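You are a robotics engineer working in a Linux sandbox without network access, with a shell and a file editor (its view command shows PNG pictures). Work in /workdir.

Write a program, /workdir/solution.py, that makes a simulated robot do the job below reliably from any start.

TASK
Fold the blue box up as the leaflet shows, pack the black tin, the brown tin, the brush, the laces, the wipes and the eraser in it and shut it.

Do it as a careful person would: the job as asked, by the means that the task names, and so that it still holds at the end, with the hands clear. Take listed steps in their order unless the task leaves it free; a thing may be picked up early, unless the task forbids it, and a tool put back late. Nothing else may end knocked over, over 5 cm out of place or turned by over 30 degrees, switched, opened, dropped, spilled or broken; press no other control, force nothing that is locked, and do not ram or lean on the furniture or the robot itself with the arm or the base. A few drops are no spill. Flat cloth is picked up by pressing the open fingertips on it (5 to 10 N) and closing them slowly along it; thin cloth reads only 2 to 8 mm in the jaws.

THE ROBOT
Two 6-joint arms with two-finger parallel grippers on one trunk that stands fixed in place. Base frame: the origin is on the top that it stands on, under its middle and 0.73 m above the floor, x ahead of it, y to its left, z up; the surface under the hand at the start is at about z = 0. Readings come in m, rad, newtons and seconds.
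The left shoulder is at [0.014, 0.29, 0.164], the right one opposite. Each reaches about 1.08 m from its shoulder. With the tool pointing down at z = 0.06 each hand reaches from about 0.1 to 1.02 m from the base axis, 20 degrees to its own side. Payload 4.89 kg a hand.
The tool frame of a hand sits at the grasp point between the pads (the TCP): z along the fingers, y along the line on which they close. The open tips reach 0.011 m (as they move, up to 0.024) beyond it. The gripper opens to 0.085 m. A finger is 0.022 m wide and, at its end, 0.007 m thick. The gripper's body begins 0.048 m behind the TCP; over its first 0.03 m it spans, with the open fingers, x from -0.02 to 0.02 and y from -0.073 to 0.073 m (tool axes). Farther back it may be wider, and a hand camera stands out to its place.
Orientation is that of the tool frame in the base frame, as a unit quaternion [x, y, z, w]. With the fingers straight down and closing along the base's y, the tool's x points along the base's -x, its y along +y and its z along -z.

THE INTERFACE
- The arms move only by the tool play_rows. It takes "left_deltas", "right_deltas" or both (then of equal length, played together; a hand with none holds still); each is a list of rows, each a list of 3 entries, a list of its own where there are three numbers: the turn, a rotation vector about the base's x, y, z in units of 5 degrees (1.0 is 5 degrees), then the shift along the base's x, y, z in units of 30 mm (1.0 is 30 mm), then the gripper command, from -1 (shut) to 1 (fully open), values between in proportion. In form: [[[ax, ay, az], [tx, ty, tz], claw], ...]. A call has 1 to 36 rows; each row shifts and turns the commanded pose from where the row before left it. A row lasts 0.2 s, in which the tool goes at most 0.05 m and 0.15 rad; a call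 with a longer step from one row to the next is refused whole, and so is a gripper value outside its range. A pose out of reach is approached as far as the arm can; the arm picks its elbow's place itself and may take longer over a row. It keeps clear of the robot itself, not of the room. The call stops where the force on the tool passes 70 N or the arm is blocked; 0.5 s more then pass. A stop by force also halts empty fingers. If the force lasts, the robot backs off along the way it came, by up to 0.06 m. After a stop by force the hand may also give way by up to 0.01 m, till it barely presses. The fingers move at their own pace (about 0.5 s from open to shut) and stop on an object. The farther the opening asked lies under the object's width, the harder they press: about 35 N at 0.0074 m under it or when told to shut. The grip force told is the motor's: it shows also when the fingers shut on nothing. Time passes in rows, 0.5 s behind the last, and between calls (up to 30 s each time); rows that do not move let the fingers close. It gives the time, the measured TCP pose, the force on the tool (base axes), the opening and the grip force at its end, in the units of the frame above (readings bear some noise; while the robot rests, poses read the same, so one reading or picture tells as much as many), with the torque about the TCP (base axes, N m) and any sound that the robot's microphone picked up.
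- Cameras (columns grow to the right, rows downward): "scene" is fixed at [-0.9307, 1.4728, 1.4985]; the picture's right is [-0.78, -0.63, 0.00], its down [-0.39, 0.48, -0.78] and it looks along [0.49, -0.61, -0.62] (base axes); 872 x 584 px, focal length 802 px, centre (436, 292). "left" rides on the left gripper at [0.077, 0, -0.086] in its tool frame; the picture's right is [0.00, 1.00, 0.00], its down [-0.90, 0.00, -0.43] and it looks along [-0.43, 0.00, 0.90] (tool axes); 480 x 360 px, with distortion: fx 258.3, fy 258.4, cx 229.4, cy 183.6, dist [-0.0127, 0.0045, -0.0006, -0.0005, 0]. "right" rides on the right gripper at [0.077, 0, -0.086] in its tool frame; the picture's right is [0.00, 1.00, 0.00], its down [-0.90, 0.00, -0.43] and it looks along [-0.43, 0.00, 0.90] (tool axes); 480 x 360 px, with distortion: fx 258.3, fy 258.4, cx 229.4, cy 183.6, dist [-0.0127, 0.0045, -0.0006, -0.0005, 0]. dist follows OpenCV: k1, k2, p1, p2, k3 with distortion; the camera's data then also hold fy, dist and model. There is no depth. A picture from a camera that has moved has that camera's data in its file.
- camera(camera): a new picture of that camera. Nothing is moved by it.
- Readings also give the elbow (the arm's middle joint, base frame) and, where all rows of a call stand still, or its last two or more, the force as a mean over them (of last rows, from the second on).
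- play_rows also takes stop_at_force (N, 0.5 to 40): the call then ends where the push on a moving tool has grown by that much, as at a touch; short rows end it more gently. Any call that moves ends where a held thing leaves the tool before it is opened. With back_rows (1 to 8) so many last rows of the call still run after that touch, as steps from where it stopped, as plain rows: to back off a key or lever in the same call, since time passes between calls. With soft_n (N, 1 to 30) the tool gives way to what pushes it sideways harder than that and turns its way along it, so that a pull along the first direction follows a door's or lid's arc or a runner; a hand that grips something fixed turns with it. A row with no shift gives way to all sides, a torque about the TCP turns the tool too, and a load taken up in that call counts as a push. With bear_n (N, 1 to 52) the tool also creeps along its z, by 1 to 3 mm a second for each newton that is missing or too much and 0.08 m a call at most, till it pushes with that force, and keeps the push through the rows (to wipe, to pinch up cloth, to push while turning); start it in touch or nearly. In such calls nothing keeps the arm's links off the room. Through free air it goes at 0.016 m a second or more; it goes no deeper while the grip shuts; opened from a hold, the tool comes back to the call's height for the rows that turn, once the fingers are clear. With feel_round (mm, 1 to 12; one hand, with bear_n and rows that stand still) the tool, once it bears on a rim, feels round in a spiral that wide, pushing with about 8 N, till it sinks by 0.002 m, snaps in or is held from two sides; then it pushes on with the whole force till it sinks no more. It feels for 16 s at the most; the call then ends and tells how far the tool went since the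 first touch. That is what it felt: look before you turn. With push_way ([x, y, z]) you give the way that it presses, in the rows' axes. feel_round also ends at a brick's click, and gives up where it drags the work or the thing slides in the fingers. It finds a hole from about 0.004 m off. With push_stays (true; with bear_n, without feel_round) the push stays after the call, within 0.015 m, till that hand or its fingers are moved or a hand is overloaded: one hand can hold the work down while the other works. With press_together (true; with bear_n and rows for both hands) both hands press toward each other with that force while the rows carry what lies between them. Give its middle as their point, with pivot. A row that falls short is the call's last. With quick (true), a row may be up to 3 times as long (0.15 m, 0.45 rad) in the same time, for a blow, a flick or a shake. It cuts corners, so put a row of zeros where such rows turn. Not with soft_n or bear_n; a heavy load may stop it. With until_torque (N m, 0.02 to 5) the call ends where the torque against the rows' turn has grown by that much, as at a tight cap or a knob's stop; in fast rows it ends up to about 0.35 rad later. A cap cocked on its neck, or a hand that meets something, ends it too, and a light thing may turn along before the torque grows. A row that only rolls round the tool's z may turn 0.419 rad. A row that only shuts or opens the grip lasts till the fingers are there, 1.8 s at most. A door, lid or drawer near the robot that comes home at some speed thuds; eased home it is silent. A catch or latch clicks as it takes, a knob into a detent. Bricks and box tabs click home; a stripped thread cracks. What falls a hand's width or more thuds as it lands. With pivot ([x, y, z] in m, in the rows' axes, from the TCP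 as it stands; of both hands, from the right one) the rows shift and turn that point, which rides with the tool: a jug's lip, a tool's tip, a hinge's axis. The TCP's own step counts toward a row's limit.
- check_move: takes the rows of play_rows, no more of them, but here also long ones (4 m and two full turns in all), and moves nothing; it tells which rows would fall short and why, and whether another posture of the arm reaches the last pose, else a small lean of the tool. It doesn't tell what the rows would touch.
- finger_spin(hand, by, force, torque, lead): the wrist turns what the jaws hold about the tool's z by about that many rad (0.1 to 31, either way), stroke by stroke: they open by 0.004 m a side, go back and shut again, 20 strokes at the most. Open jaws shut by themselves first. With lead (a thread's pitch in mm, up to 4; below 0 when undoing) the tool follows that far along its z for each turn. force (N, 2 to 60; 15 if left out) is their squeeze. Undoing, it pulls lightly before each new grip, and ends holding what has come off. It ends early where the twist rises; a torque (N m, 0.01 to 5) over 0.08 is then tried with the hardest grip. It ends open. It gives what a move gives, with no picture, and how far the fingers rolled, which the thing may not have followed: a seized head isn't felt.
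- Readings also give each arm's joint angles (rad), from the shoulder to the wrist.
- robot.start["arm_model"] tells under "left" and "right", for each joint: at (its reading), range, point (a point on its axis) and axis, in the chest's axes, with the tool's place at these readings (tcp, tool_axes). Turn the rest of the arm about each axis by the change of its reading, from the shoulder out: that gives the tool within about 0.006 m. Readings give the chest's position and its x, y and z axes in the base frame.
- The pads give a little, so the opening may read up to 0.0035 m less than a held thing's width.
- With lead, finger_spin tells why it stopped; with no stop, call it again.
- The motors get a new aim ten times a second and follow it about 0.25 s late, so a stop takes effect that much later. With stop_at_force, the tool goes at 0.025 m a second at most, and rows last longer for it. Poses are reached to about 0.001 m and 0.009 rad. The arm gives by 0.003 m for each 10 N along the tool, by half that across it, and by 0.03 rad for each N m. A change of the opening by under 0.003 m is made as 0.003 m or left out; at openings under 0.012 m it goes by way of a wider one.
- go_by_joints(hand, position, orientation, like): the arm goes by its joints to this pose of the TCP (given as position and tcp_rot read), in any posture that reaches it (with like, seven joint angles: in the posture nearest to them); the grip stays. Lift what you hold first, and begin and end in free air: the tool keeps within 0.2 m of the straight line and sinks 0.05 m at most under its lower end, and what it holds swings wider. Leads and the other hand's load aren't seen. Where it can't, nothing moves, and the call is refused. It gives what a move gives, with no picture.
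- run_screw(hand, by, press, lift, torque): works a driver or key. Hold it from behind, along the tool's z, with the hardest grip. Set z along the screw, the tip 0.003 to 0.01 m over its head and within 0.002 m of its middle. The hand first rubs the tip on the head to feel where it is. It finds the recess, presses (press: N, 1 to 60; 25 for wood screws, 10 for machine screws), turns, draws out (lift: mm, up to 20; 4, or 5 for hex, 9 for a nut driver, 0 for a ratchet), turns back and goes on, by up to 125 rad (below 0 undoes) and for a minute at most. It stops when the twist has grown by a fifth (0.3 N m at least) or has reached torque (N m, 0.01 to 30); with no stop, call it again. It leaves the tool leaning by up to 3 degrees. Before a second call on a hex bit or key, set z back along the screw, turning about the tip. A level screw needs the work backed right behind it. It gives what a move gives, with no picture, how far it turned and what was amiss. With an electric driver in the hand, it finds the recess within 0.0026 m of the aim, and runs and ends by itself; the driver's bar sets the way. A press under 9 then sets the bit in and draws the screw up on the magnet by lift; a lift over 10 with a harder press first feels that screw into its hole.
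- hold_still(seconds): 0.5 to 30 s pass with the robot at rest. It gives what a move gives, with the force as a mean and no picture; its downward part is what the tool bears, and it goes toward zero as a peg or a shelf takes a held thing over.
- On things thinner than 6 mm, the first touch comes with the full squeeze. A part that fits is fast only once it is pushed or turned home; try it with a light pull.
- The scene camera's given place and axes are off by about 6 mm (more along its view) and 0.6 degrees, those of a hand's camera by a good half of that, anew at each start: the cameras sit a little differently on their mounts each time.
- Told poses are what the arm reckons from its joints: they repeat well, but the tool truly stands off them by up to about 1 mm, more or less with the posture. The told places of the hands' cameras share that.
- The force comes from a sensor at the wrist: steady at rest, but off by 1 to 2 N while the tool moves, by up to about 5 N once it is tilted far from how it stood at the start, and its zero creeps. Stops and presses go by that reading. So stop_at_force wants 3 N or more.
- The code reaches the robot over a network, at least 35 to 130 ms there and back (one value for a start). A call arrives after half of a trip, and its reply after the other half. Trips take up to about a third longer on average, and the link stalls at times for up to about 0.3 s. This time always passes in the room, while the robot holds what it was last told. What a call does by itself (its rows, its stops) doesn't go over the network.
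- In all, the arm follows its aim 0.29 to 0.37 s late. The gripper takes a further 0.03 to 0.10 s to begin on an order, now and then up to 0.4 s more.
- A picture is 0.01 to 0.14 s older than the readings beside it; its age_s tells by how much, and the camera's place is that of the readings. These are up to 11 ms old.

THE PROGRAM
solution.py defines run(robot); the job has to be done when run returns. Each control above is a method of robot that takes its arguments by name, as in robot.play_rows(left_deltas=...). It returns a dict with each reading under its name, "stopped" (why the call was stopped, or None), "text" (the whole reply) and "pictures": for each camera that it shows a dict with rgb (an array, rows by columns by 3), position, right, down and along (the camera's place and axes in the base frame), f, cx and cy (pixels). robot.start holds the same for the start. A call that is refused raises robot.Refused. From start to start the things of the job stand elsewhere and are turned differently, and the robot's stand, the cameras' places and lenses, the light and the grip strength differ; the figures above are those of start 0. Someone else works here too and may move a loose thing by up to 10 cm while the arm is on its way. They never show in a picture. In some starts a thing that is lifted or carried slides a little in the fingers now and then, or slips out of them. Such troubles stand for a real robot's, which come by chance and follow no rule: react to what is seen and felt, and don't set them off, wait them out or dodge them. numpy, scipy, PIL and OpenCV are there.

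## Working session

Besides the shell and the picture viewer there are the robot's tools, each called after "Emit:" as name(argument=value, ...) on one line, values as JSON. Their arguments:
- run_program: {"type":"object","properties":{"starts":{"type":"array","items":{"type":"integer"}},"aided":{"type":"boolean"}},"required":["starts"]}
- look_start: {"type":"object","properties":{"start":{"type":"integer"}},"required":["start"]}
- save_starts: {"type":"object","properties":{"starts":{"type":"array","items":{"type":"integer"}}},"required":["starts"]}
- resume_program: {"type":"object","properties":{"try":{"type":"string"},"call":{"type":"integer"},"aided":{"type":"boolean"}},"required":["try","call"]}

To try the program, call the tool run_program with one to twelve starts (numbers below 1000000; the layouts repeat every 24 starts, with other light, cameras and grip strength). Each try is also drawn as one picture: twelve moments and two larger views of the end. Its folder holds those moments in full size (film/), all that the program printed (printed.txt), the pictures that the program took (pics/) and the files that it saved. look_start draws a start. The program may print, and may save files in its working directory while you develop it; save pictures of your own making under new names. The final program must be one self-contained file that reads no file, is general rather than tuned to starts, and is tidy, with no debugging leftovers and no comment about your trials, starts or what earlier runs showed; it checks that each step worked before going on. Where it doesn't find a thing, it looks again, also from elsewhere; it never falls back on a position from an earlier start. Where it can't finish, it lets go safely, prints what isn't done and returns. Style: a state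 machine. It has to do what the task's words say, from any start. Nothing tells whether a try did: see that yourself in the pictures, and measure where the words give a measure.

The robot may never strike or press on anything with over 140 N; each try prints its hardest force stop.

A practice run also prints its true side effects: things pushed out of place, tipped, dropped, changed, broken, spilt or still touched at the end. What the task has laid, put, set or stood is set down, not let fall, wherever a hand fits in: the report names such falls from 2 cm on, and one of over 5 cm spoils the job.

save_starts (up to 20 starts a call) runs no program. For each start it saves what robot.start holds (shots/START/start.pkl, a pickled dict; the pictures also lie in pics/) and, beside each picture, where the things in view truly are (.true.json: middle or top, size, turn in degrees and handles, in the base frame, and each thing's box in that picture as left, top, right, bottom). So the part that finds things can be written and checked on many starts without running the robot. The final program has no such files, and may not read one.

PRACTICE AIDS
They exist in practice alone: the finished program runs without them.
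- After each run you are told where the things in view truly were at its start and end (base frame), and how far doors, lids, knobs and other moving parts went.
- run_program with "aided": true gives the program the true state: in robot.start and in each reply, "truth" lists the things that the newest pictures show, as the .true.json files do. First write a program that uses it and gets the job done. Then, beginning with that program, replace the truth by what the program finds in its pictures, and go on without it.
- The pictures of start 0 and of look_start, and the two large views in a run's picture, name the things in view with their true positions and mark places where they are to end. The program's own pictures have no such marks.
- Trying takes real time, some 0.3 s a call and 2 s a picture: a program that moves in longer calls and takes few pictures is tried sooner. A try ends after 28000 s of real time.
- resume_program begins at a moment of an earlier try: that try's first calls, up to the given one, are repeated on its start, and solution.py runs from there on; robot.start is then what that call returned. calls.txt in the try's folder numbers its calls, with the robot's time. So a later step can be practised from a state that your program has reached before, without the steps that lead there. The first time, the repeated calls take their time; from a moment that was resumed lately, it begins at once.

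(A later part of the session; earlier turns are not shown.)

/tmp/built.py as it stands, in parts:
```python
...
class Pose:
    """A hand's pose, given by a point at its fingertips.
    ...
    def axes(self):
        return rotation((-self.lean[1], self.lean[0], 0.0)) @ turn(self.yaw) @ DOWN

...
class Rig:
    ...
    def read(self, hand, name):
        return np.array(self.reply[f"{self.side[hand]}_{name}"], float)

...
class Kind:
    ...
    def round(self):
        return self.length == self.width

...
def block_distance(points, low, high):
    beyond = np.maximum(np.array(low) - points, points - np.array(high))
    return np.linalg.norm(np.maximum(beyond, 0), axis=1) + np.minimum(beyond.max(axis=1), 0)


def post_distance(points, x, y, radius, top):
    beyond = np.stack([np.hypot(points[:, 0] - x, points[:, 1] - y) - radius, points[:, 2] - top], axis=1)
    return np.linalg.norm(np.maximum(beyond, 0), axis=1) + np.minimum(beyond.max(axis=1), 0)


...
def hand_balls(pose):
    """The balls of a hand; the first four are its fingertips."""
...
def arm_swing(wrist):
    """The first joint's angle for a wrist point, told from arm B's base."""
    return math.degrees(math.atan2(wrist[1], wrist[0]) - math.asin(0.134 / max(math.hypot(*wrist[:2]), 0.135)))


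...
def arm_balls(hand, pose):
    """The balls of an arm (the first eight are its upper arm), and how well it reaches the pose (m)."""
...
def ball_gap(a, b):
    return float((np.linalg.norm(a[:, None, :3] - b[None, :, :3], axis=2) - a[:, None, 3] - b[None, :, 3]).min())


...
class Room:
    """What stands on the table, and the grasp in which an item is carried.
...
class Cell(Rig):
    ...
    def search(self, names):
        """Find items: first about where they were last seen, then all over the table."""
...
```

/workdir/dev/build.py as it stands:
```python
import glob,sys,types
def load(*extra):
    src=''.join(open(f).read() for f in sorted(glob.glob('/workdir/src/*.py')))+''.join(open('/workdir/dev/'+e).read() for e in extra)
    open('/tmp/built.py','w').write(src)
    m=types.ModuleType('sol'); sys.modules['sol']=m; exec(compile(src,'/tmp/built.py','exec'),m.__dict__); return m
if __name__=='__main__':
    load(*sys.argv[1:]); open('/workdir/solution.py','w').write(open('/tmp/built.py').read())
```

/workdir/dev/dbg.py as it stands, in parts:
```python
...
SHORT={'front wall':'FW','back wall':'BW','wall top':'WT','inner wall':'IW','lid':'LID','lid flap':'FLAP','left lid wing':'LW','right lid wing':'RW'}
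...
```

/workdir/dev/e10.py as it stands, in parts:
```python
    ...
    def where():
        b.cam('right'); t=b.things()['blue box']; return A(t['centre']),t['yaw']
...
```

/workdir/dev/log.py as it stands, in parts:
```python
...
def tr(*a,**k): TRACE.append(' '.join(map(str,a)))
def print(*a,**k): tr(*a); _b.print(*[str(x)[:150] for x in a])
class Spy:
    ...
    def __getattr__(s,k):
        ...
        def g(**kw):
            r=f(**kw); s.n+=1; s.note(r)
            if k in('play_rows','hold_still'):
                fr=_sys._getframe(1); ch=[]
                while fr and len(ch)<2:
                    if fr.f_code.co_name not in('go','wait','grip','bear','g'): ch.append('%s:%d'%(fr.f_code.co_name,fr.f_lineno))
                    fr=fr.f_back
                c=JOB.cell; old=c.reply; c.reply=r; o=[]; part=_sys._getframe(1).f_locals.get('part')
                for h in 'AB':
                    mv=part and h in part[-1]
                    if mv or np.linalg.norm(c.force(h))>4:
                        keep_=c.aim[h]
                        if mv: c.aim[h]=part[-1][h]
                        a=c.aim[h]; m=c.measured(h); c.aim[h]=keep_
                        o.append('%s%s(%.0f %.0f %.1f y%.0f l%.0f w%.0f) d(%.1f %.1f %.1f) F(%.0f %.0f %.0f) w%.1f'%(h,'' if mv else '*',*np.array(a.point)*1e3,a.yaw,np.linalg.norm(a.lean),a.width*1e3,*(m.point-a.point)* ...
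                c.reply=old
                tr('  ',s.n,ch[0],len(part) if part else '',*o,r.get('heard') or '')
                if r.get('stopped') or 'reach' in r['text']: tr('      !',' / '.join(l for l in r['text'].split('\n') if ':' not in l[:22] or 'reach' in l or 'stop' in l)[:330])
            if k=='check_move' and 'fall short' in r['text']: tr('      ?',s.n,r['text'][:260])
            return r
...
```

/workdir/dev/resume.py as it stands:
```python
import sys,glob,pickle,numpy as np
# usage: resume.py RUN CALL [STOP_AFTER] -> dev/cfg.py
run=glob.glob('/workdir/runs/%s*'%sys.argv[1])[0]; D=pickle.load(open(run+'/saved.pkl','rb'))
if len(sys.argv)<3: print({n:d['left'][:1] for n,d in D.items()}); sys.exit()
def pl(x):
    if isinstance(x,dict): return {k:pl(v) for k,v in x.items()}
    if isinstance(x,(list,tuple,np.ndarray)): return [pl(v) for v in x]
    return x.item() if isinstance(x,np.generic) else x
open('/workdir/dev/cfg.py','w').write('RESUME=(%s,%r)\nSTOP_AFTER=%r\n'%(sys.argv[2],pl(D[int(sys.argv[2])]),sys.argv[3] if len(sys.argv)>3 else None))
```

```bash
cd /workdir && cat > /tmp/t8.py <<'EOF'
import sys,pickle,re,collections; sys.path.insert(0,'/workdir/dev')
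import build,numpy as np
S=build.load('dbg.py')
D=pickle.load(open('/workdir/runs/064_start9/reach.pkl','rb'))
print(collections.Counter((re.search(r': ([^:;]*); short',t) or [0,'ok'])[1] for *_,t in D))
def feats(p):
    f=S.hand_balls(p); a,reach=S.arm_balls('B',p); r=f[:,3]
    G={'fing':f[r<.017],'knuck':f[r==.021],'cam':f[r==.023],'blk':f[r==.02],'body':f[r>=.04],'w3':a[19:20],'w2':a[17:19],'w1':a[16:17],'fore':a[13:16]}
    o={}
    for n,b in G.items():
        o[n+'-sh']=S.ball_gap(b,a[:1]); o[n+'-up']=S.ball_gap(b,a[1:7])
        o[n+'-base']=(S.post_distance(b[:,:3],.06,-.42,.075,.23)-b[:,3]).min()
        o[n+'-mast']=(np.min([S.post_distance(b[:,:3],0,0,.05,.045),S.post_distance(b[:,:3],0,0,.018,2.),S.block_distance(b[:,:3],(-.13,-.027,.09),(.07,.027,.112))],axis=0)-b[:,3]).min()
    for n in('cam','blk','body','knuck'): o[n+'-fore']=S.ball_gap(G[n],a[8:15])
    o['span']=np.linalg.norm(a[15,:3]-S.ARM_BASE)-.15
    return o
X=[];Y=[];K=[]
for pt,yaw,lean,w,n,t in D:
    if 'joint' in t.split(';')[0]: continue
    p=S.Pose(pt,yaw,lean,w); o=feats(p); X.append(list(o.values())); K.append((pt,yaw,lean,w)); m=re.search(r'short by ([\d.]+)',t); Y.append(float(m.group(1))+1e-6 if m else 0)
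X=np.array(X); Y=np.array(Y); N=list(o); bad=Y>0; left=bad.copy(); print(len(Y),bad.sum())
while left.any():
    thr=np.sort(X[~bad],axis=0)[0]; cov=((X<thr)&left[:,None]).sum(0); j=cov.argmax()
    if cov[j]==0: break
    s=(X[:,j]<thr[j])&left; print(N[j],'thr %.4f next %.4f'%(thr[j],np.sort(X[~bad,j])[3]),'covers',cov[j],'corr %.2f'%np.corrcoef(X[s,j],Y[s])[0,1] if cov[j]>2 else ''); left&=~s
print('left',left.sum(),np.round(Y[left],3))
lo=np.sort(X[~bad],axis=0)[0]
for i in np.where(left)[0][:25]:
    j=np.argsort(X[i]-lo)[:3]; print(np.round(K[i][0],3),round(K[i][1]),np.round(K[i][2][:2]),Y[i].round(3),[(N[k],round(X[i,k]*1e3),round(lo[k]*1e3)) for k in j])
EOF
python /tmp/t8.py
```

```text
Counter({'ok': 480, "the arm would meet the robot's body": 167, 'joint 6 at its end (1 is at the shoulder)': 52, 'the arm would meet the other arm': 1})
648 168
body-sh thr 0.0476 next 0.0509 covers 58 corr -0.66
w2-sh thr 0.0377 next 0.0405 covers 42 corr -0.29
cam-sh thr 0.0109 next 0.0210 covers 13 corr -0.85
fing-sh thr 0.0266 next 0.0418 covers 9 corr -0.68
fore-mast thr 0.1119 next 0.1345 covers 6 corr 0.26
w3-base thr 0.1044 next 0.1104 covers 5 corr 0.52
w1-base thr 0.0181 next 0.0195 covers 4 corr -0.61
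fing-base thr 0.0021 next 0.0170 covers 3 corr -0.99
knuck-sh thr 0.0228 next 0.0383 covers 2 
cam-base thr 0.0074 next 0.0233 covers 1 
body-up thr 0.0907 next 0.0959 covers 1 
body-mast thr 0.0034 next 0.0063 covers 1 
w3-up thr 0.0941 next 0.1117 covers 1 
w3-mast thr 0.0018 next 0.0079 covers 1 
left 21 [0.007 0.013 0.013 0.016 0.021 0.004 0.003 0.008 0.081 0.053 0.009 0.01  0.006 0.137 0.006 0.003 0.017 0.006 0.005 0.034 0.018]
[ 0.222 -0.328  0.14 ] 83 [-0. -0.] 0.007 [('knuck-up', 71, 66), ('knuck-sh', 29, 23), ('body-up', 97, 91)]
[ 0.014 -0.264  0.14 ] -62 [ 0. 12.] 0.013 [('fing-sh', 27, 27), ('fing-up', 76, 70), ('knuck-up', 72, 66)]
[ 0.071 -0.053  0.09 ] -76 [-37. -25.] 0.013 [('cam-mast', -11, -12), ('fore-up', 87, 69), ('body-fore', 77, 58)]
[-0.013 -0.249  0.04 ] 139 [ 5. 11.] 0.016 [('body-sh', 53, 48), ('knuck-sh', 32, 23), ('fore-up', 82, 69)]
[ 0.161 -0.395  0.04 ] 147 [45. -4.] 0.021 [('fing-base', 9, 2), ('blk-sh', 54, 45), ('blk-up', 91, 82)]
[ 0.295 -0.643  0.14 ] -174 [-14.  31.] 0.004 [('w2-base', 53, 53), ('fore-up', 71, 69), ('fore-sh', 91, 87)]
[ 0.232 -0.166  0.012] -61 [  7. -23.] 0.003 [('w1-base', 20, 18), ('fore-up', 71, 69), ('fore-base', 2, -1)]
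[ 0.07  -0.211  0.09 ] 47 [0. 0.] 0.008 [('cam-sh', 12, 11), ('cam-up', 53, 39), ('body-sh', 65, 48)]
[ 0.036 -0.052  0.14 ] 155 [-31. -32.] 0.081 [('fore-up', 89, 69), ('fing-mast', 21, -5), ('body-fore', 84, 58)]
[ 0.014 -0.077  0.14 ] -56 [-23.  -8.] 0.053 [('fore-mast', 143, 112), ('body-mast', 38, 3), ('cam-mast', 23, -12)]
[ 0.148 -0.492  0.04 ] 39 [ 23. -25.] 0.009 [('fing-base', 11, 2), ('body-sh', 56, 48), ('blk-sh', 58, 45)]
[ 0.162 -0.399  0.14 ] -69 [29. 18.] 0.01 [('body-up', 100, 91), ('knuck-base', 20, 9), ('body-base', 48, 30)]
[ 0.157 -0.475  0.012] -171 [43. 12.] 0.006 [('fing-base', 8, 2), ('fore-up', 81, 69), ('blk-base', 60, 37)]
[-0.001 -0.235  0.09 ] -18 [-31. -15.] 0.137 [('fore-up', 73, 69), ('w2-base', 57, 53), ('fore-sh', 95, 87)]
[ 0.008 -0.284  0.04 ] 21 [-23.   5.] 0.006 [('w2-base', 54, 53), ('fore-up', 72, 69), ('w3-base', 107, 104)]
[ 0.264 -0.546  0.012] 110 [-0. -0.] 0.003 [('w1-base', 18, 18), ('w2-base', 53, 53), ('fore-up', 70, 69)]
[ 0.014 -0.103  0.012] 29 [-24.   1.] 0.017 [('fing-mast', 0, -5), ('fore-mast', 128, 112), ('knuck-mast', 9, -11)]
[ 0.429 -0.454  0.09 ] -170 [-31.  32.] 0.006 [('fore-up', 71, 69), ('fore-sh', 90, 87), ('w1-up', 52, 48)]
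[-0.011 -0.191  0.012] 176 [ 0. -0.] 0.005 [('w1-base', 18, 18), ('w2-base', 54, 53), ('fore-up', 71, 69)]
[ 0.471 -0.41   0.012] 100 [-32. -10.] 0.034 [('fore-up', 71, 69), ('fore-sh', 90, 87), ('w1-up', 51, 48)]
[-0.017 -0.17   0.012] -2 [-10.  -6.] 0.018 [('fore-up', 70, 69), ('w1-base', 20, 18), ('fore-base', 1, -1)]
```

```bash
cd /workdir && cat > /tmp/t9.py <<'EOF'
import sys,pickle,re,collections; sys.path.insert(0,'/workdir/dev')
import build,numpy as np
from scipy.optimize import minimize
S=build.load('dbg.py')
D=pickle.load(open('/workdir/runs/064_start9/reach.pkl','rb'))
B=[];SH=[];Y=[];G=[];R6=[]
for pt,yaw,lean,w,n,t in D:
    p=S.Pose(pt,yaw,lean,w); f=S.hand_balls(p); a,reach=S.arm_balls('B',p)
    sw=S.arm_swing(p.tcp-.242*p.axes[:,2]-S.ARM_BASE)
    if 'joint' in t.split(';')[0]: R6.append((round(abs(yaw-sw)),round(np.linalg.norm(lean)),t[t.index('row'):][:9])); continue
    b=np.concatenate([f,a[16:]])
    if (np.min([S.post_distance(b[:,:3],0,0,.05,.045),S.post_distance(b[:,:3],0,0,.018,2.),S.block_distance(b[:,:3],(-.13,-.027,.09),(.07,.027,.112))],axis=0)-b[:,3]).min()<.04: continue
    B.append(b); SH.append((a[0,:3]-S.ARM_BASE)/.138); Y.append('short by' in t); G.append(S.Room().gap(B=p))
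print(sorted(R6)[:14])
B=np.array(B);SH=np.array(SH);Y=np.array(Y);G=np.array(G); r=B[0,:,3]; cam=r==.023; wr=np.arange(len(r))>=len(r)-4
def gap(q):
    d0,d1,R,k,c,w,Rb=q; P=B[...,:3]-S.ARM_BASE; t=np.clip((P*SH[:,None]).sum(-1),d0,d1)
    g1=np.linalg.norm(P-t[...,None]*SH[:,None],axis=-1)-R-k*r+c*cam-w*wr
    g2=np.hypot(np.hypot(P[...,0],P[...,1]),np.maximum(P[...,2],0))-Rb-k*r
    return np.minimum(g1,g2).min(1)
def loss(q): return np.log1p(np.exp(np.clip(gap(q)*np.where(Y,1,-1)/.002,-30,30))).clip(0,4).sum()
best=None
for i in range(6):
    o=minimize(loss,np.array([0.05,.138,.085,1.3,.01,0,.075])+np.random.default_rng(i).normal(size=7)*[.03,.01,.004,.1,.005,.005,.004],method='Powell',options=dict(maxfev=2500))
    if best is None or o.fun<best.fun: best=o
print(best.x.round(4),best.fun); g=gap(best.x)
for lo in np.arange(-.012,.016,.003): s=(g>=lo)&(g<lo+.003); print('%.3f'%lo,s.sum(),Y[s].sum(),end=' | ')
print('\n>',(g>.018).sum(),Y[g>.018].sum(),'<',(g<-.012).sum(),Y[g<-.012].sum())
for q in ([0,.138,.08,1.3,0.015,0,.07],[0,.138,.075,1.5,0.015,0,.065]): print(loss(np.array(q)))
EOF
python /tmp/t9.py
```

```text
[(152, 24, 'row 4, 5,'), (156, 24, 'row 3, 4 '), (158, 24, 'row 3, 4,'), (159, 0, 'row 4, 5,'), (159, 45, 'row 3, 4 '), (161, 34, 'row 3, 4,'), (162, 34, 'row 4, 5 '), (162, 34, 'row 4, 5,'), (163, 0, 'row 3, 4,'), (163, 24, 'row 4, 5 '), (167, 12, 'row 4, 5 '), (168, 24, 'row 3, 4,'), (168, 24, 'row 4, 5 '), (169, 24, 'row 3, 4,')]
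[ 2.6139  0.1307  0.085   1.3204  0.0194 -0.0003  0.0854] 60.99197198951647
-0.012 26 26 | -0.009 21 21 | -0.006 23 22 | -0.003 26 14 | -0.000 24 10 | 0.003 24 2 | 0.006 23 1 | 0.009 24 2 | 0.012 20 0 | 0.015 20 0 | 
> 284 0 < 59 58
113.36248943498484
84.64527070442777
```

```bash
cd /workdir; python - <<'EOF'
import glob,cv2,numpy as np
def pick(run,t):
    C=[l.split() for l in open(f'/workdir/runs/{run}/calls.txt')]; k=sum(1 for c in C[:t] if c[3]=='camera')
    fs=sorted([f for f in glob.glob(f'/workdir/runs/{run}/pics/*.png') if '/000_' not in f],key=lambda f:int(f.split('/')[-1].split('_')[0])); return cv2.imread(fs[k-1])
ims=[pick('063_start6',46),pick('063_start6',76),pick('063_start21',48),pick('063_start21',58),pick('063_start12',46),pick('063_start12',56)]
cv2.imwrite('/tmp/a.jpg',np.vstack([np.hstack(ims[:3]),np.hstack(ims[3:])]),[1,90])
EOF
```

```text
(no output)
```

View /tmp/a.jpg

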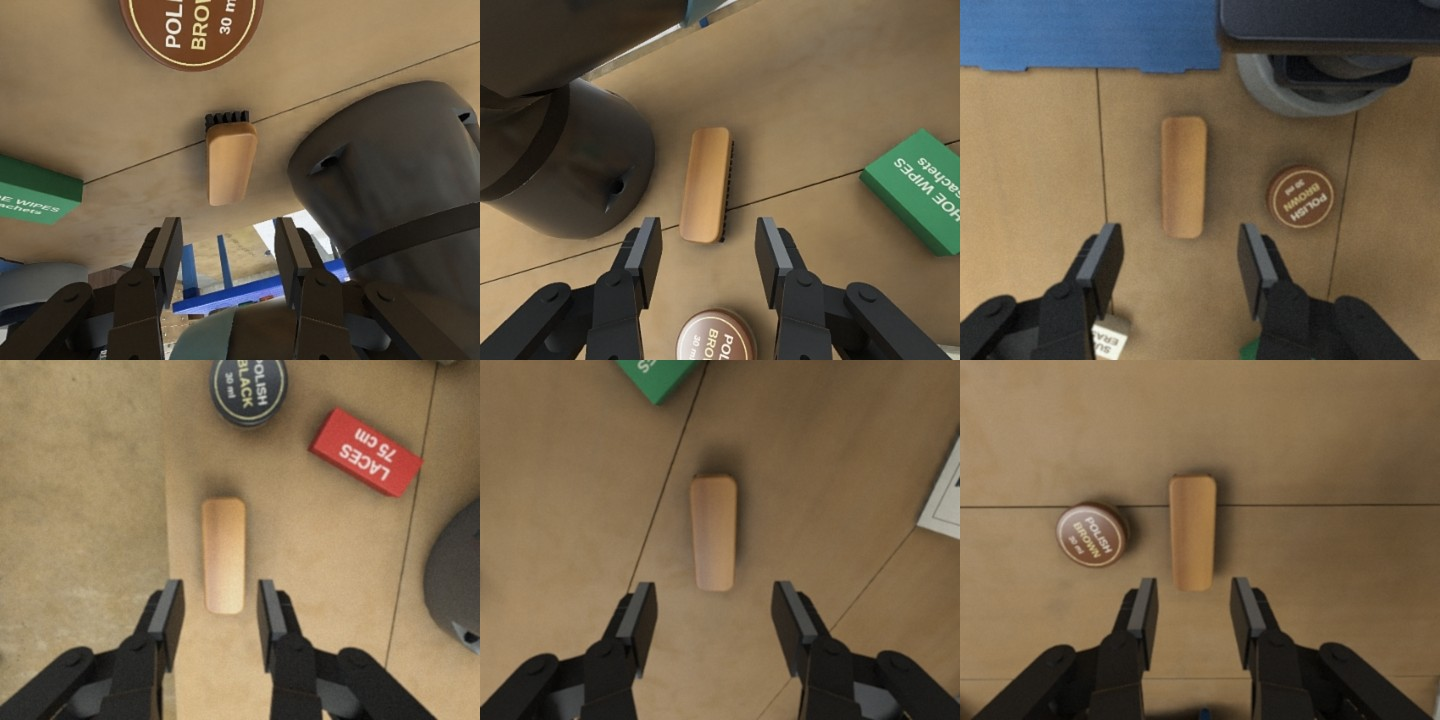

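```bash
cd /workdir && python - <<'EOF'
s=open('dev/log.py').read()
s=s.replace("""                tr('  ',s.n,ch[0],""","""                s.last=getattr(s,'last',{})
                for n,t in s.T.items():
                    if 'now' in t and n.startswith('blue') and abs(t['now']-s.last.get(n,0))>.9: s.last[n]=t['now']; o.append('%s:%.0f'%(SHORT.get(n[9:],''.join(k[0] for k in n[9:].split()).upper()),t['now']))
                b=s.T.get('blue box')
                if b and np.abs(np.subtract(b['centre'],s.last.get('c',0))).max()>.0015: s.last['c']=b['centre']; o.append('box %.0f %.0f %.0f'%(b['centre'][0]*1e3,b['centre'][1]*1e3*c.mirror[1,1],b['centre'][2]*1e3))
                tr('  ',s.n,ch[0].split(':')[0][:9],""")
open('dev/log.py','w').write(s)
EOF
python dev/resume.py 062_start1 337 tabs && echo "TRIES=1" >> dev/cfg.py && python dev/build.py dbg.py log.py cfg.py
```

```text
Traceback (most recent call last):
  File "/workdir/dev/resume.py", line 9, in <module>
    open('/workdir/dev/cfg.py','w').write('RESUME=(%s,%r)\nSTOP_AFTER=%r\n'%(sys.argv[2],pl(D[int(sys.argv[2])]),sys.argv[3] if len(sys.argv)>3 else None))
                                                                                            ~^^^^^^^^^^^^^^^^^^
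KeyError: 337
```

Emit:
resume_program(try="062_start1", call=337, aided=true)

```text
start 1: the program ran to its end; ended at 649 s after 702 calls; force stops 1, the hardest at 70 N; side effects: none; picture: runs/065_start1/film.png
truly, at the start (base frame, m): blue box middle [0.233, -0.122, 0.002], turned -172.0 degrees; black tin middle [0.279, 0.171, 0.011], turned -30.0 degrees; blue box inside top [0.233, -0.124, 0.003], turned -172.0 degrees; brown tin middle [0.19, 0.247, 0.011], turned 170.0 degrees; brush middle [0.269, 0.328, 0.012], turned 156.0 degrees; laces middle [0.019, 0.128, 0.009], turned 82.0 degrees; wipes middle [0.153, 0.163, 0.01], turned -164.0 degrees; eraser middle [0.381, 0.14, 0.009], turned -50.0 degrees; blue box left front ear middle [0.349, 0.007, 0.002], turned to -0.0 degrees (shut 90.0, open 0.0); blue box left side middle [0.365, -0.104, 0.002], turned to 0.0 degrees (shut 90.0, open 0.0); blue box left back ear middle [0.38, -0.216, 0.002], turned to 0.0 degrees (shut 90.0, open 0.0); blue box front wall middle [0.218, -0.01, 0.002], turned to -0.0 degrees (shut 90.0, open 0.0); blue box wall top middle [0.214, 0.02, 0.002], turned to -0.0 degrees (shut 90.0, open 0.0); blue box inner wall middle [0.21, 0.049, 0.002], turned to -0.0 degrees (shut 90.0, open 0.0); blue box back wall middle [0.248, -0.234, 0.002], turned to -0.0 degrees (shut 90.0, open 0.0)
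truly, at the end (base frame, m): blue box middle [0.201, -0.019, 0.002], turned 172.0 degrees; black tin middle [0.364, 0.405, 0.011], turned -30.0 degrees; blue box inside top [0.201, -0.021, 0.003], turned 172.0 degrees; brown tin middle [0.19, 0.247, 0.011], turned 170.0 degrees; brush middle [0.269, 0.328, 0.012], turned 156.0 degrees; laces middle [0.019, 0.128, 0.009], turned 82.0 degrees; wipes middle [0.365, 0.495, 0.01], turned 180.0 degrees; eraser middle [0.381, 0.14, 0.009], turned -50.0 degrees; blue box left lid wing middle [0.292, -0.258, 0.002], turned to 0.0 degrees (shut 90.0, open 0.0); blue box left back ear middle [0.272, -0.115, 0.033], turned to 84.8 degrees (shut 90.0, open 0.0); blue box lid middle [0.171, -0.238, 0.002], turned to -0.2 degrees (shut 90.0, open 0.0); blue box lid flap middle [0.157, -0.341, 0.002], turned to 0.0 degrees (shut 90.0, open 0.0); blue box inner wall middle [0.219, 0.11, 0.073], turned to 24.8 degrees (shut 90.0, open 0.0)
truly, parts that move: blue box left front ear turns from 90 (shut) to 0 (open) degrees: -0 at the start, -0.2 to 146.2 on the way, 86.6 at the end; blue box left side turns from 90 (shut) to 0 (open) degrees: 0 at the start, 0 to 134.2 on the way, 79 at the end; blue box left back ear turns from 90 (shut) to 0 (open) degrees: 0 at the start, -0.2 to 144 on the way, 84.8 at the end; blue box front wall turns from 90 (shut) to 0 (open) degrees: -0 at the start, -0.1 to 90.2 on the way, 50.5 at the end; blue box wall top turns from 90 (shut) to 0 (open) degrees: -0 at the start, -2.5 to 12.7 on the way, 1.1 at the end; blue box inner wall turns from 90 (shut) to 0 (open) degrees: -0 at the start, -0 to 98.6 on the way, 24.8 at the end; blue box back wall turns from 90 (shut) to 0 (open) degrees: -0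 at the start, -0 to 0.3 on the way, 0.1 at the end; blue box left lid wing turns from 90 (shut) to 0 (open) degrees: 0 at the start, 0 to 0 on the way, 0 at the end
```

```bash
cd /workdir && cut -c1-220 runs/065*/trace.txt
```

```text
cut: 'runs/065*/trace.txt': No such file or directory
```

```bash
cd /workdir && ls && wc -l src/*.py dev/*.py && cat dev/cfg.py; cat dev/resume.py; cat dev/log.py
```

```text
__pycache__
dev
pics
runs
shots
solution.py
src
start0
   274 src/a_rig.py
   160 src/b_things.py
   193 src/c_room.py
   622 src/d_plans.py
   403 src/e_sight.py
   217 src/f_cell.py
   122 src/g_job.py
    25 dev/b_arm_old.py
     7 dev/build.py
     0 dev/cfg.py
    25 dev/data.py
    54 dev/dbg.py
    16 dev/e1.py
    21 dev/e10.py
    26 dev/e11.py
    24 dev/e12.py
    33 dev/e13.py
    35 dev/e14.py
    21 dev/e15.py
    34 dev/e16.py
    54 dev/e17.py
     5 dev/e18.py
    11 dev/e19.py
    25 dev/e2.py
    17 dev/e20.py
    18 dev/e21.py
    13 dev/e22.py
    12 dev/e23.py
     5 dev/e24.py
    18 dev/e25.py
    19 dev/e26.py
    19 dev/e27.py
    20 dev/e28.py
    13 dev/e29.py
    20 dev/e3.py
    24 dev/e30.py
    19 dev/e31.py
    15 dev/e32.py
    26 dev/e33.py
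    29 dev/e34.py
    13 dev/e35.py
    17 dev/e36.py
    20 dev/e37.py
    13 dev/e38.py
    15 dev/e39.py
    19 dev/e4.py
    44 dev/e40.py
    27 dev/e41.py
    31 dev/e42.py
    14 dev/e43.py
    33 dev/e44.py
    26 dev/e45.py
    22 dev/e5.py
    24 dev/e6.py
    24 dev/e7.py
    32 dev/e8.py
    16 dev/e9.py
    84 dev/f1.py
    23 dev/fake.py
    29 dev/layouts.py
    71 dev/lib.py
    35 dev/lib2.py
    95 dev/log.py
    15 dev/mont.py
    20 dev/ortho.py
    40 dev/pack.py
     9 dev/resume.py
    24 dev/s1.py
    30 dev/s2.py
    34 dev/sim.py
     5 dev/x1.py
    42 dev/x2.py
    19 dev/x3.py
    15 dev/x4.py
  3674 total
import sys,glob,pickle,numpy as np
# usage: resume.py RUN CALL [STOP_AFTER] -> dev/cfg.py
run=glob.glob('/workdir/runs/%s*'%sys.argv[1])[0]; D=pickle.load(open(run+'/saved.pkl','rb'))
if len(sys.argv)<3: print({n:d['left'][:1] for n,d in D.items()}); sys.exit()
def pl(x):
    if isinstance(x,dict): return {k:pl(v) for k,v in x.items()}
    if isinstance(x,(list,tuple,np.ndarray)): return [pl(v) for v in x]
    return x.item() if isinstance(x,np.generic) else x
open('/workdir/dev/cfg.py','w').write('RESUME=(%s,%r)\nSTOP_AFTER=%r\n'%(sys.argv[2],pl(D[int(sys.argv[2])]),sys.argv[3] if len(sys.argv)>3 else None))

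# ---------------------------------------------------------------- logging wrappers (dev)
import time as _t
import sys as _sys, builtins as _b
LOG=[]; STOP_AFTER=None; TRACE=[]
def tr(*a,**k): TRACE.append(' '.join(map(str,a)))
def print(*a,**k): tr(*a); _b.print(*[str(x)[:150] for x in a])
class Spy:
    def __init__(s,robot): s.r=robot; s.start=robot.start; s.Refused=robot.Refused; s.n=0; s.T={}; s.now={}; s.note(robot.start)
    def note(s,r):
        if r.get('truth'):
            s.now={x['name']:x for x in r['truth'] if x['name']!='leaflet' or abs(x['centre'][1])<.6}; s.T.update(s.now)
        if 't' in r: s.t=r['t']
    def __getattr__(s,k):
        f=getattr(s.r,k)
        def g(**kw):
            r=f(**kw); s.n+=1; s.note(r)
            if k in('play_rows','hold_still'):
                fr=_sys._getframe(1); ch=[]
                while fr and len(ch)<2:
                    if fr.f_code.co_name not in('go','wait','grip','bear','g'): ch.append('%s:%d'%(fr.f_code.co_name,fr.f_lineno))
                    fr=fr.f_back
                c=JOB.cell; old=c.reply; c.reply=r; o=[]; part=_sys._getframe(1).f_locals.get('part')
                for h in 'AB':
                    mv=part and h in part[-1]
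                    if mv or np.linalg.norm(c.force(h))>4:
                        keep_=c.aim[h]
                        if mv: c.aim[h]=part[-1][h]
                        a=c.aim[h]; m=c.measured(h); c.aim[h]=keep_
                        o.append('%s%s(%.0f %.0f %.1f y%.0f l%.0f w%.0f) d(%.1f %.1f %.1f) F(%.0f %.0f %.0f) w%.1f'%(h,'' if mv else '*',*np.array(a.point)*1e3,a.yaw,np.linalg.norm(a.lean),a.width*1e3,*(m.point-a.point)*1e3,*c.force(h),c.opening(h)*1e3))
                c.reply=old
                s.last=getattr(s,'last',{})
                for n,t in s.T.items():
                    if 'now' in t and n.startswith('blue') and abs(t['now']-s.last.get(n,0))>.9: s.last[n]=t['now']; o.append('%s:%.0f'%(SHORT.get(n[9:],''.join(k[0] for k in n[9:].split()).upper()),t['now']))
                b=s.T.get('blue box')
                if b and np.abs(np.subtract(b['centre'],s.last.get('c',0))).max()>.0015: s.last['c']=b['centre']; o.append('box %.0f %.0f %.0f'%(b['centre'][0]*1e3,b['centre'][1]*1e3*c.mirror[1,1],b['centre'][2]*1e3))
                tr('  ',s.n,ch[0].split(':')[0][:9],len(part) if part else '',*o,r.get('heard') or '')
                if r.get('stopped') or 'reach' in r['text']: tr('      !',' / '.join(l for l in r['text'].split('\n') if ':' not in l[:22] or 'reach' in l or 'stop' in l)[:330])
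            if k=='check_move' and 'fall short' in r['text']: tr('      ?',s.n,r['text'][:260])
            return r
        return g
_pic=Cell.picture
def picture(self,hand,level=0.0):
    v=_pic(self,hand,level); v.truth=dict(self.robot.T); v.now=list(self.robot.now); return v
Cell.picture=picture
def pack_view(v): return dict(hand=v.hand,mount=v.mount.copy(),rgb=np.uint8(v.rgb+.5),position=v.position,axes=v.axes,focal=v.focal,centre=v.centre,dist=v.dist,clear=v.clear>.5)
def plain(c): return (tuple(map(float,astuple(c.place))),dict(c.angles))
def boxerr(cell,c):
    if 'blue box' not in cell.robot.T: return ''
    cell.T=cell.robot.T; t=truebox(cell); return 'err(%.1f %.1f %.1f)'%((c.place.x-t.x)*1e3,(c.place.y-t.y)*1e3,wrap(c.place.yaw-t.yaw))
def keep(kind,cell,views,expected):
    LOG.append(dict(kind=kind,subject=JOB.subject,views=[pack_view(v) for v in views],truth=dict(cell.robot.T),expected=plain(expected),mirrored=cell.mirrored,items={n:astuple(p) for n,p in cell.room.items.items()}))
_see=Cell.see_box
def see_box(self,expected,*a,**k):
    r=_see(self,expected,*a,**k); keep('look',self,r[0],expected); c=self.room.carton
    tr('    look %.0f,%.0f,%.1f share %.2f'%(c.place.x*1e3,c.place.y*1e3,c.place.yaw,r[1]),boxerr(self,c),'|',angs(self.robot.T).split(' ',4)[-1]); return r
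Cell.see_box=see_box
def glance(self,hands):
    keep('glance',self,[self.picture(h) for h in hands],self.room.carton)
Cell.glance=glance
SC=[]; _rated=rated
def rated(*a):
    r=_rated(*a); SC.append(r[0]); return r
_si=Cell.see_item
def see_item(self,hand,name,place):
    SC.clear(); r=_si(self,hand,name,place); sc=max(SC); self.T=self.robot.T; t=trueitems(self).get(name)
    tr('    see',name,'score %.2f'%sc,r and 'off(%.1f %.1f %.1f)'%((r.x-place.x)*1e3,(r.y-place.y)*1e3,r.yaw-place.yaw),r and t and 'err(%.1f %.1f %.1f)'%((r.x-t.x)*1e3,(r.y-t.y)*1e3,0 if 'tin' in name else wrap(r.yaw-t.yaw,180))); return r
Cell.see_item=see_item
def traced(name):
    f=getattr(Job,name)
    def g(self):
        if name not in('decide','check'): tr('[%d t%.0f]'%(self.cell.robot.n,self.cell.robot.t),name,self.subject or '',flush=True)
        r=f(self)
        if name=='survey':
            c=self.cell; c.T=c.robot.T; T=trueitems(c)
            tr('    box',boxerr(c,c.room.carton),'leaflet',c.room.leaflet and np.round(astuple(c.room.leaflet),3),{n:round(float(np.hypot(p.x-T[n].x,p.y-T[n].y))*1e3) if n in T else '' for n,p in c.room.items.items()})
        if name=='decide':
            c=self.cell; SAVED[c.robot.n]=dict(left=list(self.left),far=self.far,mirrored=c.mirrored,mounts={h:m.copy() for h,m in c.mounts.items()},leaflet=c.room.leaflet and astuple(c.room.leaflet),carton=plain(c.room.carton),items={n:astuple(p) for n,p in c.room.items.items()},widths={h:p.width for h,p in c.aim.items()})
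            if STOP_AFTER and STOP_AFTER not in self.left: return State.DONE
        return r
    setattr(Job,name,g)
SAVED={}; RESUME=None
for _s in State:
    if _s is not State.DONE: traced(_s.name.lower())
def run(robot):
    global JOB
    JOB=Job(Spy(robot))
    if RESUME:
        n,d=RESUME; c=JOB.cell; c.robot.n=n; c.set_sides(d['mirrored']); c.mounts={h:np.array(m) for h,m in d['mounts'].items()}; JOB.left=d['left']; JOB.far=d['far']
        c.aim={h:p.opened(d['widths'][h]) for h,p in c.aim.items()}
        c.room=Room(d['leaflet'] and Place(*d['leaflet']),Carton(Place(*d['carton'][0]),d['carton'][1]),{n:Place(*p) for n,p in d['items'].items()}); Job.survey=lambda self: State.PLAN
    try: JOB.run()
    finally:
        pickle.dump(SAVED,open('saved.pkl','wb')); open('trace.txt','w').write('\n'.join(TRACE))
        if LOG and JOB.cell.robot.T: pickle.dump(LOG,open('log.pkl','wb'))
```

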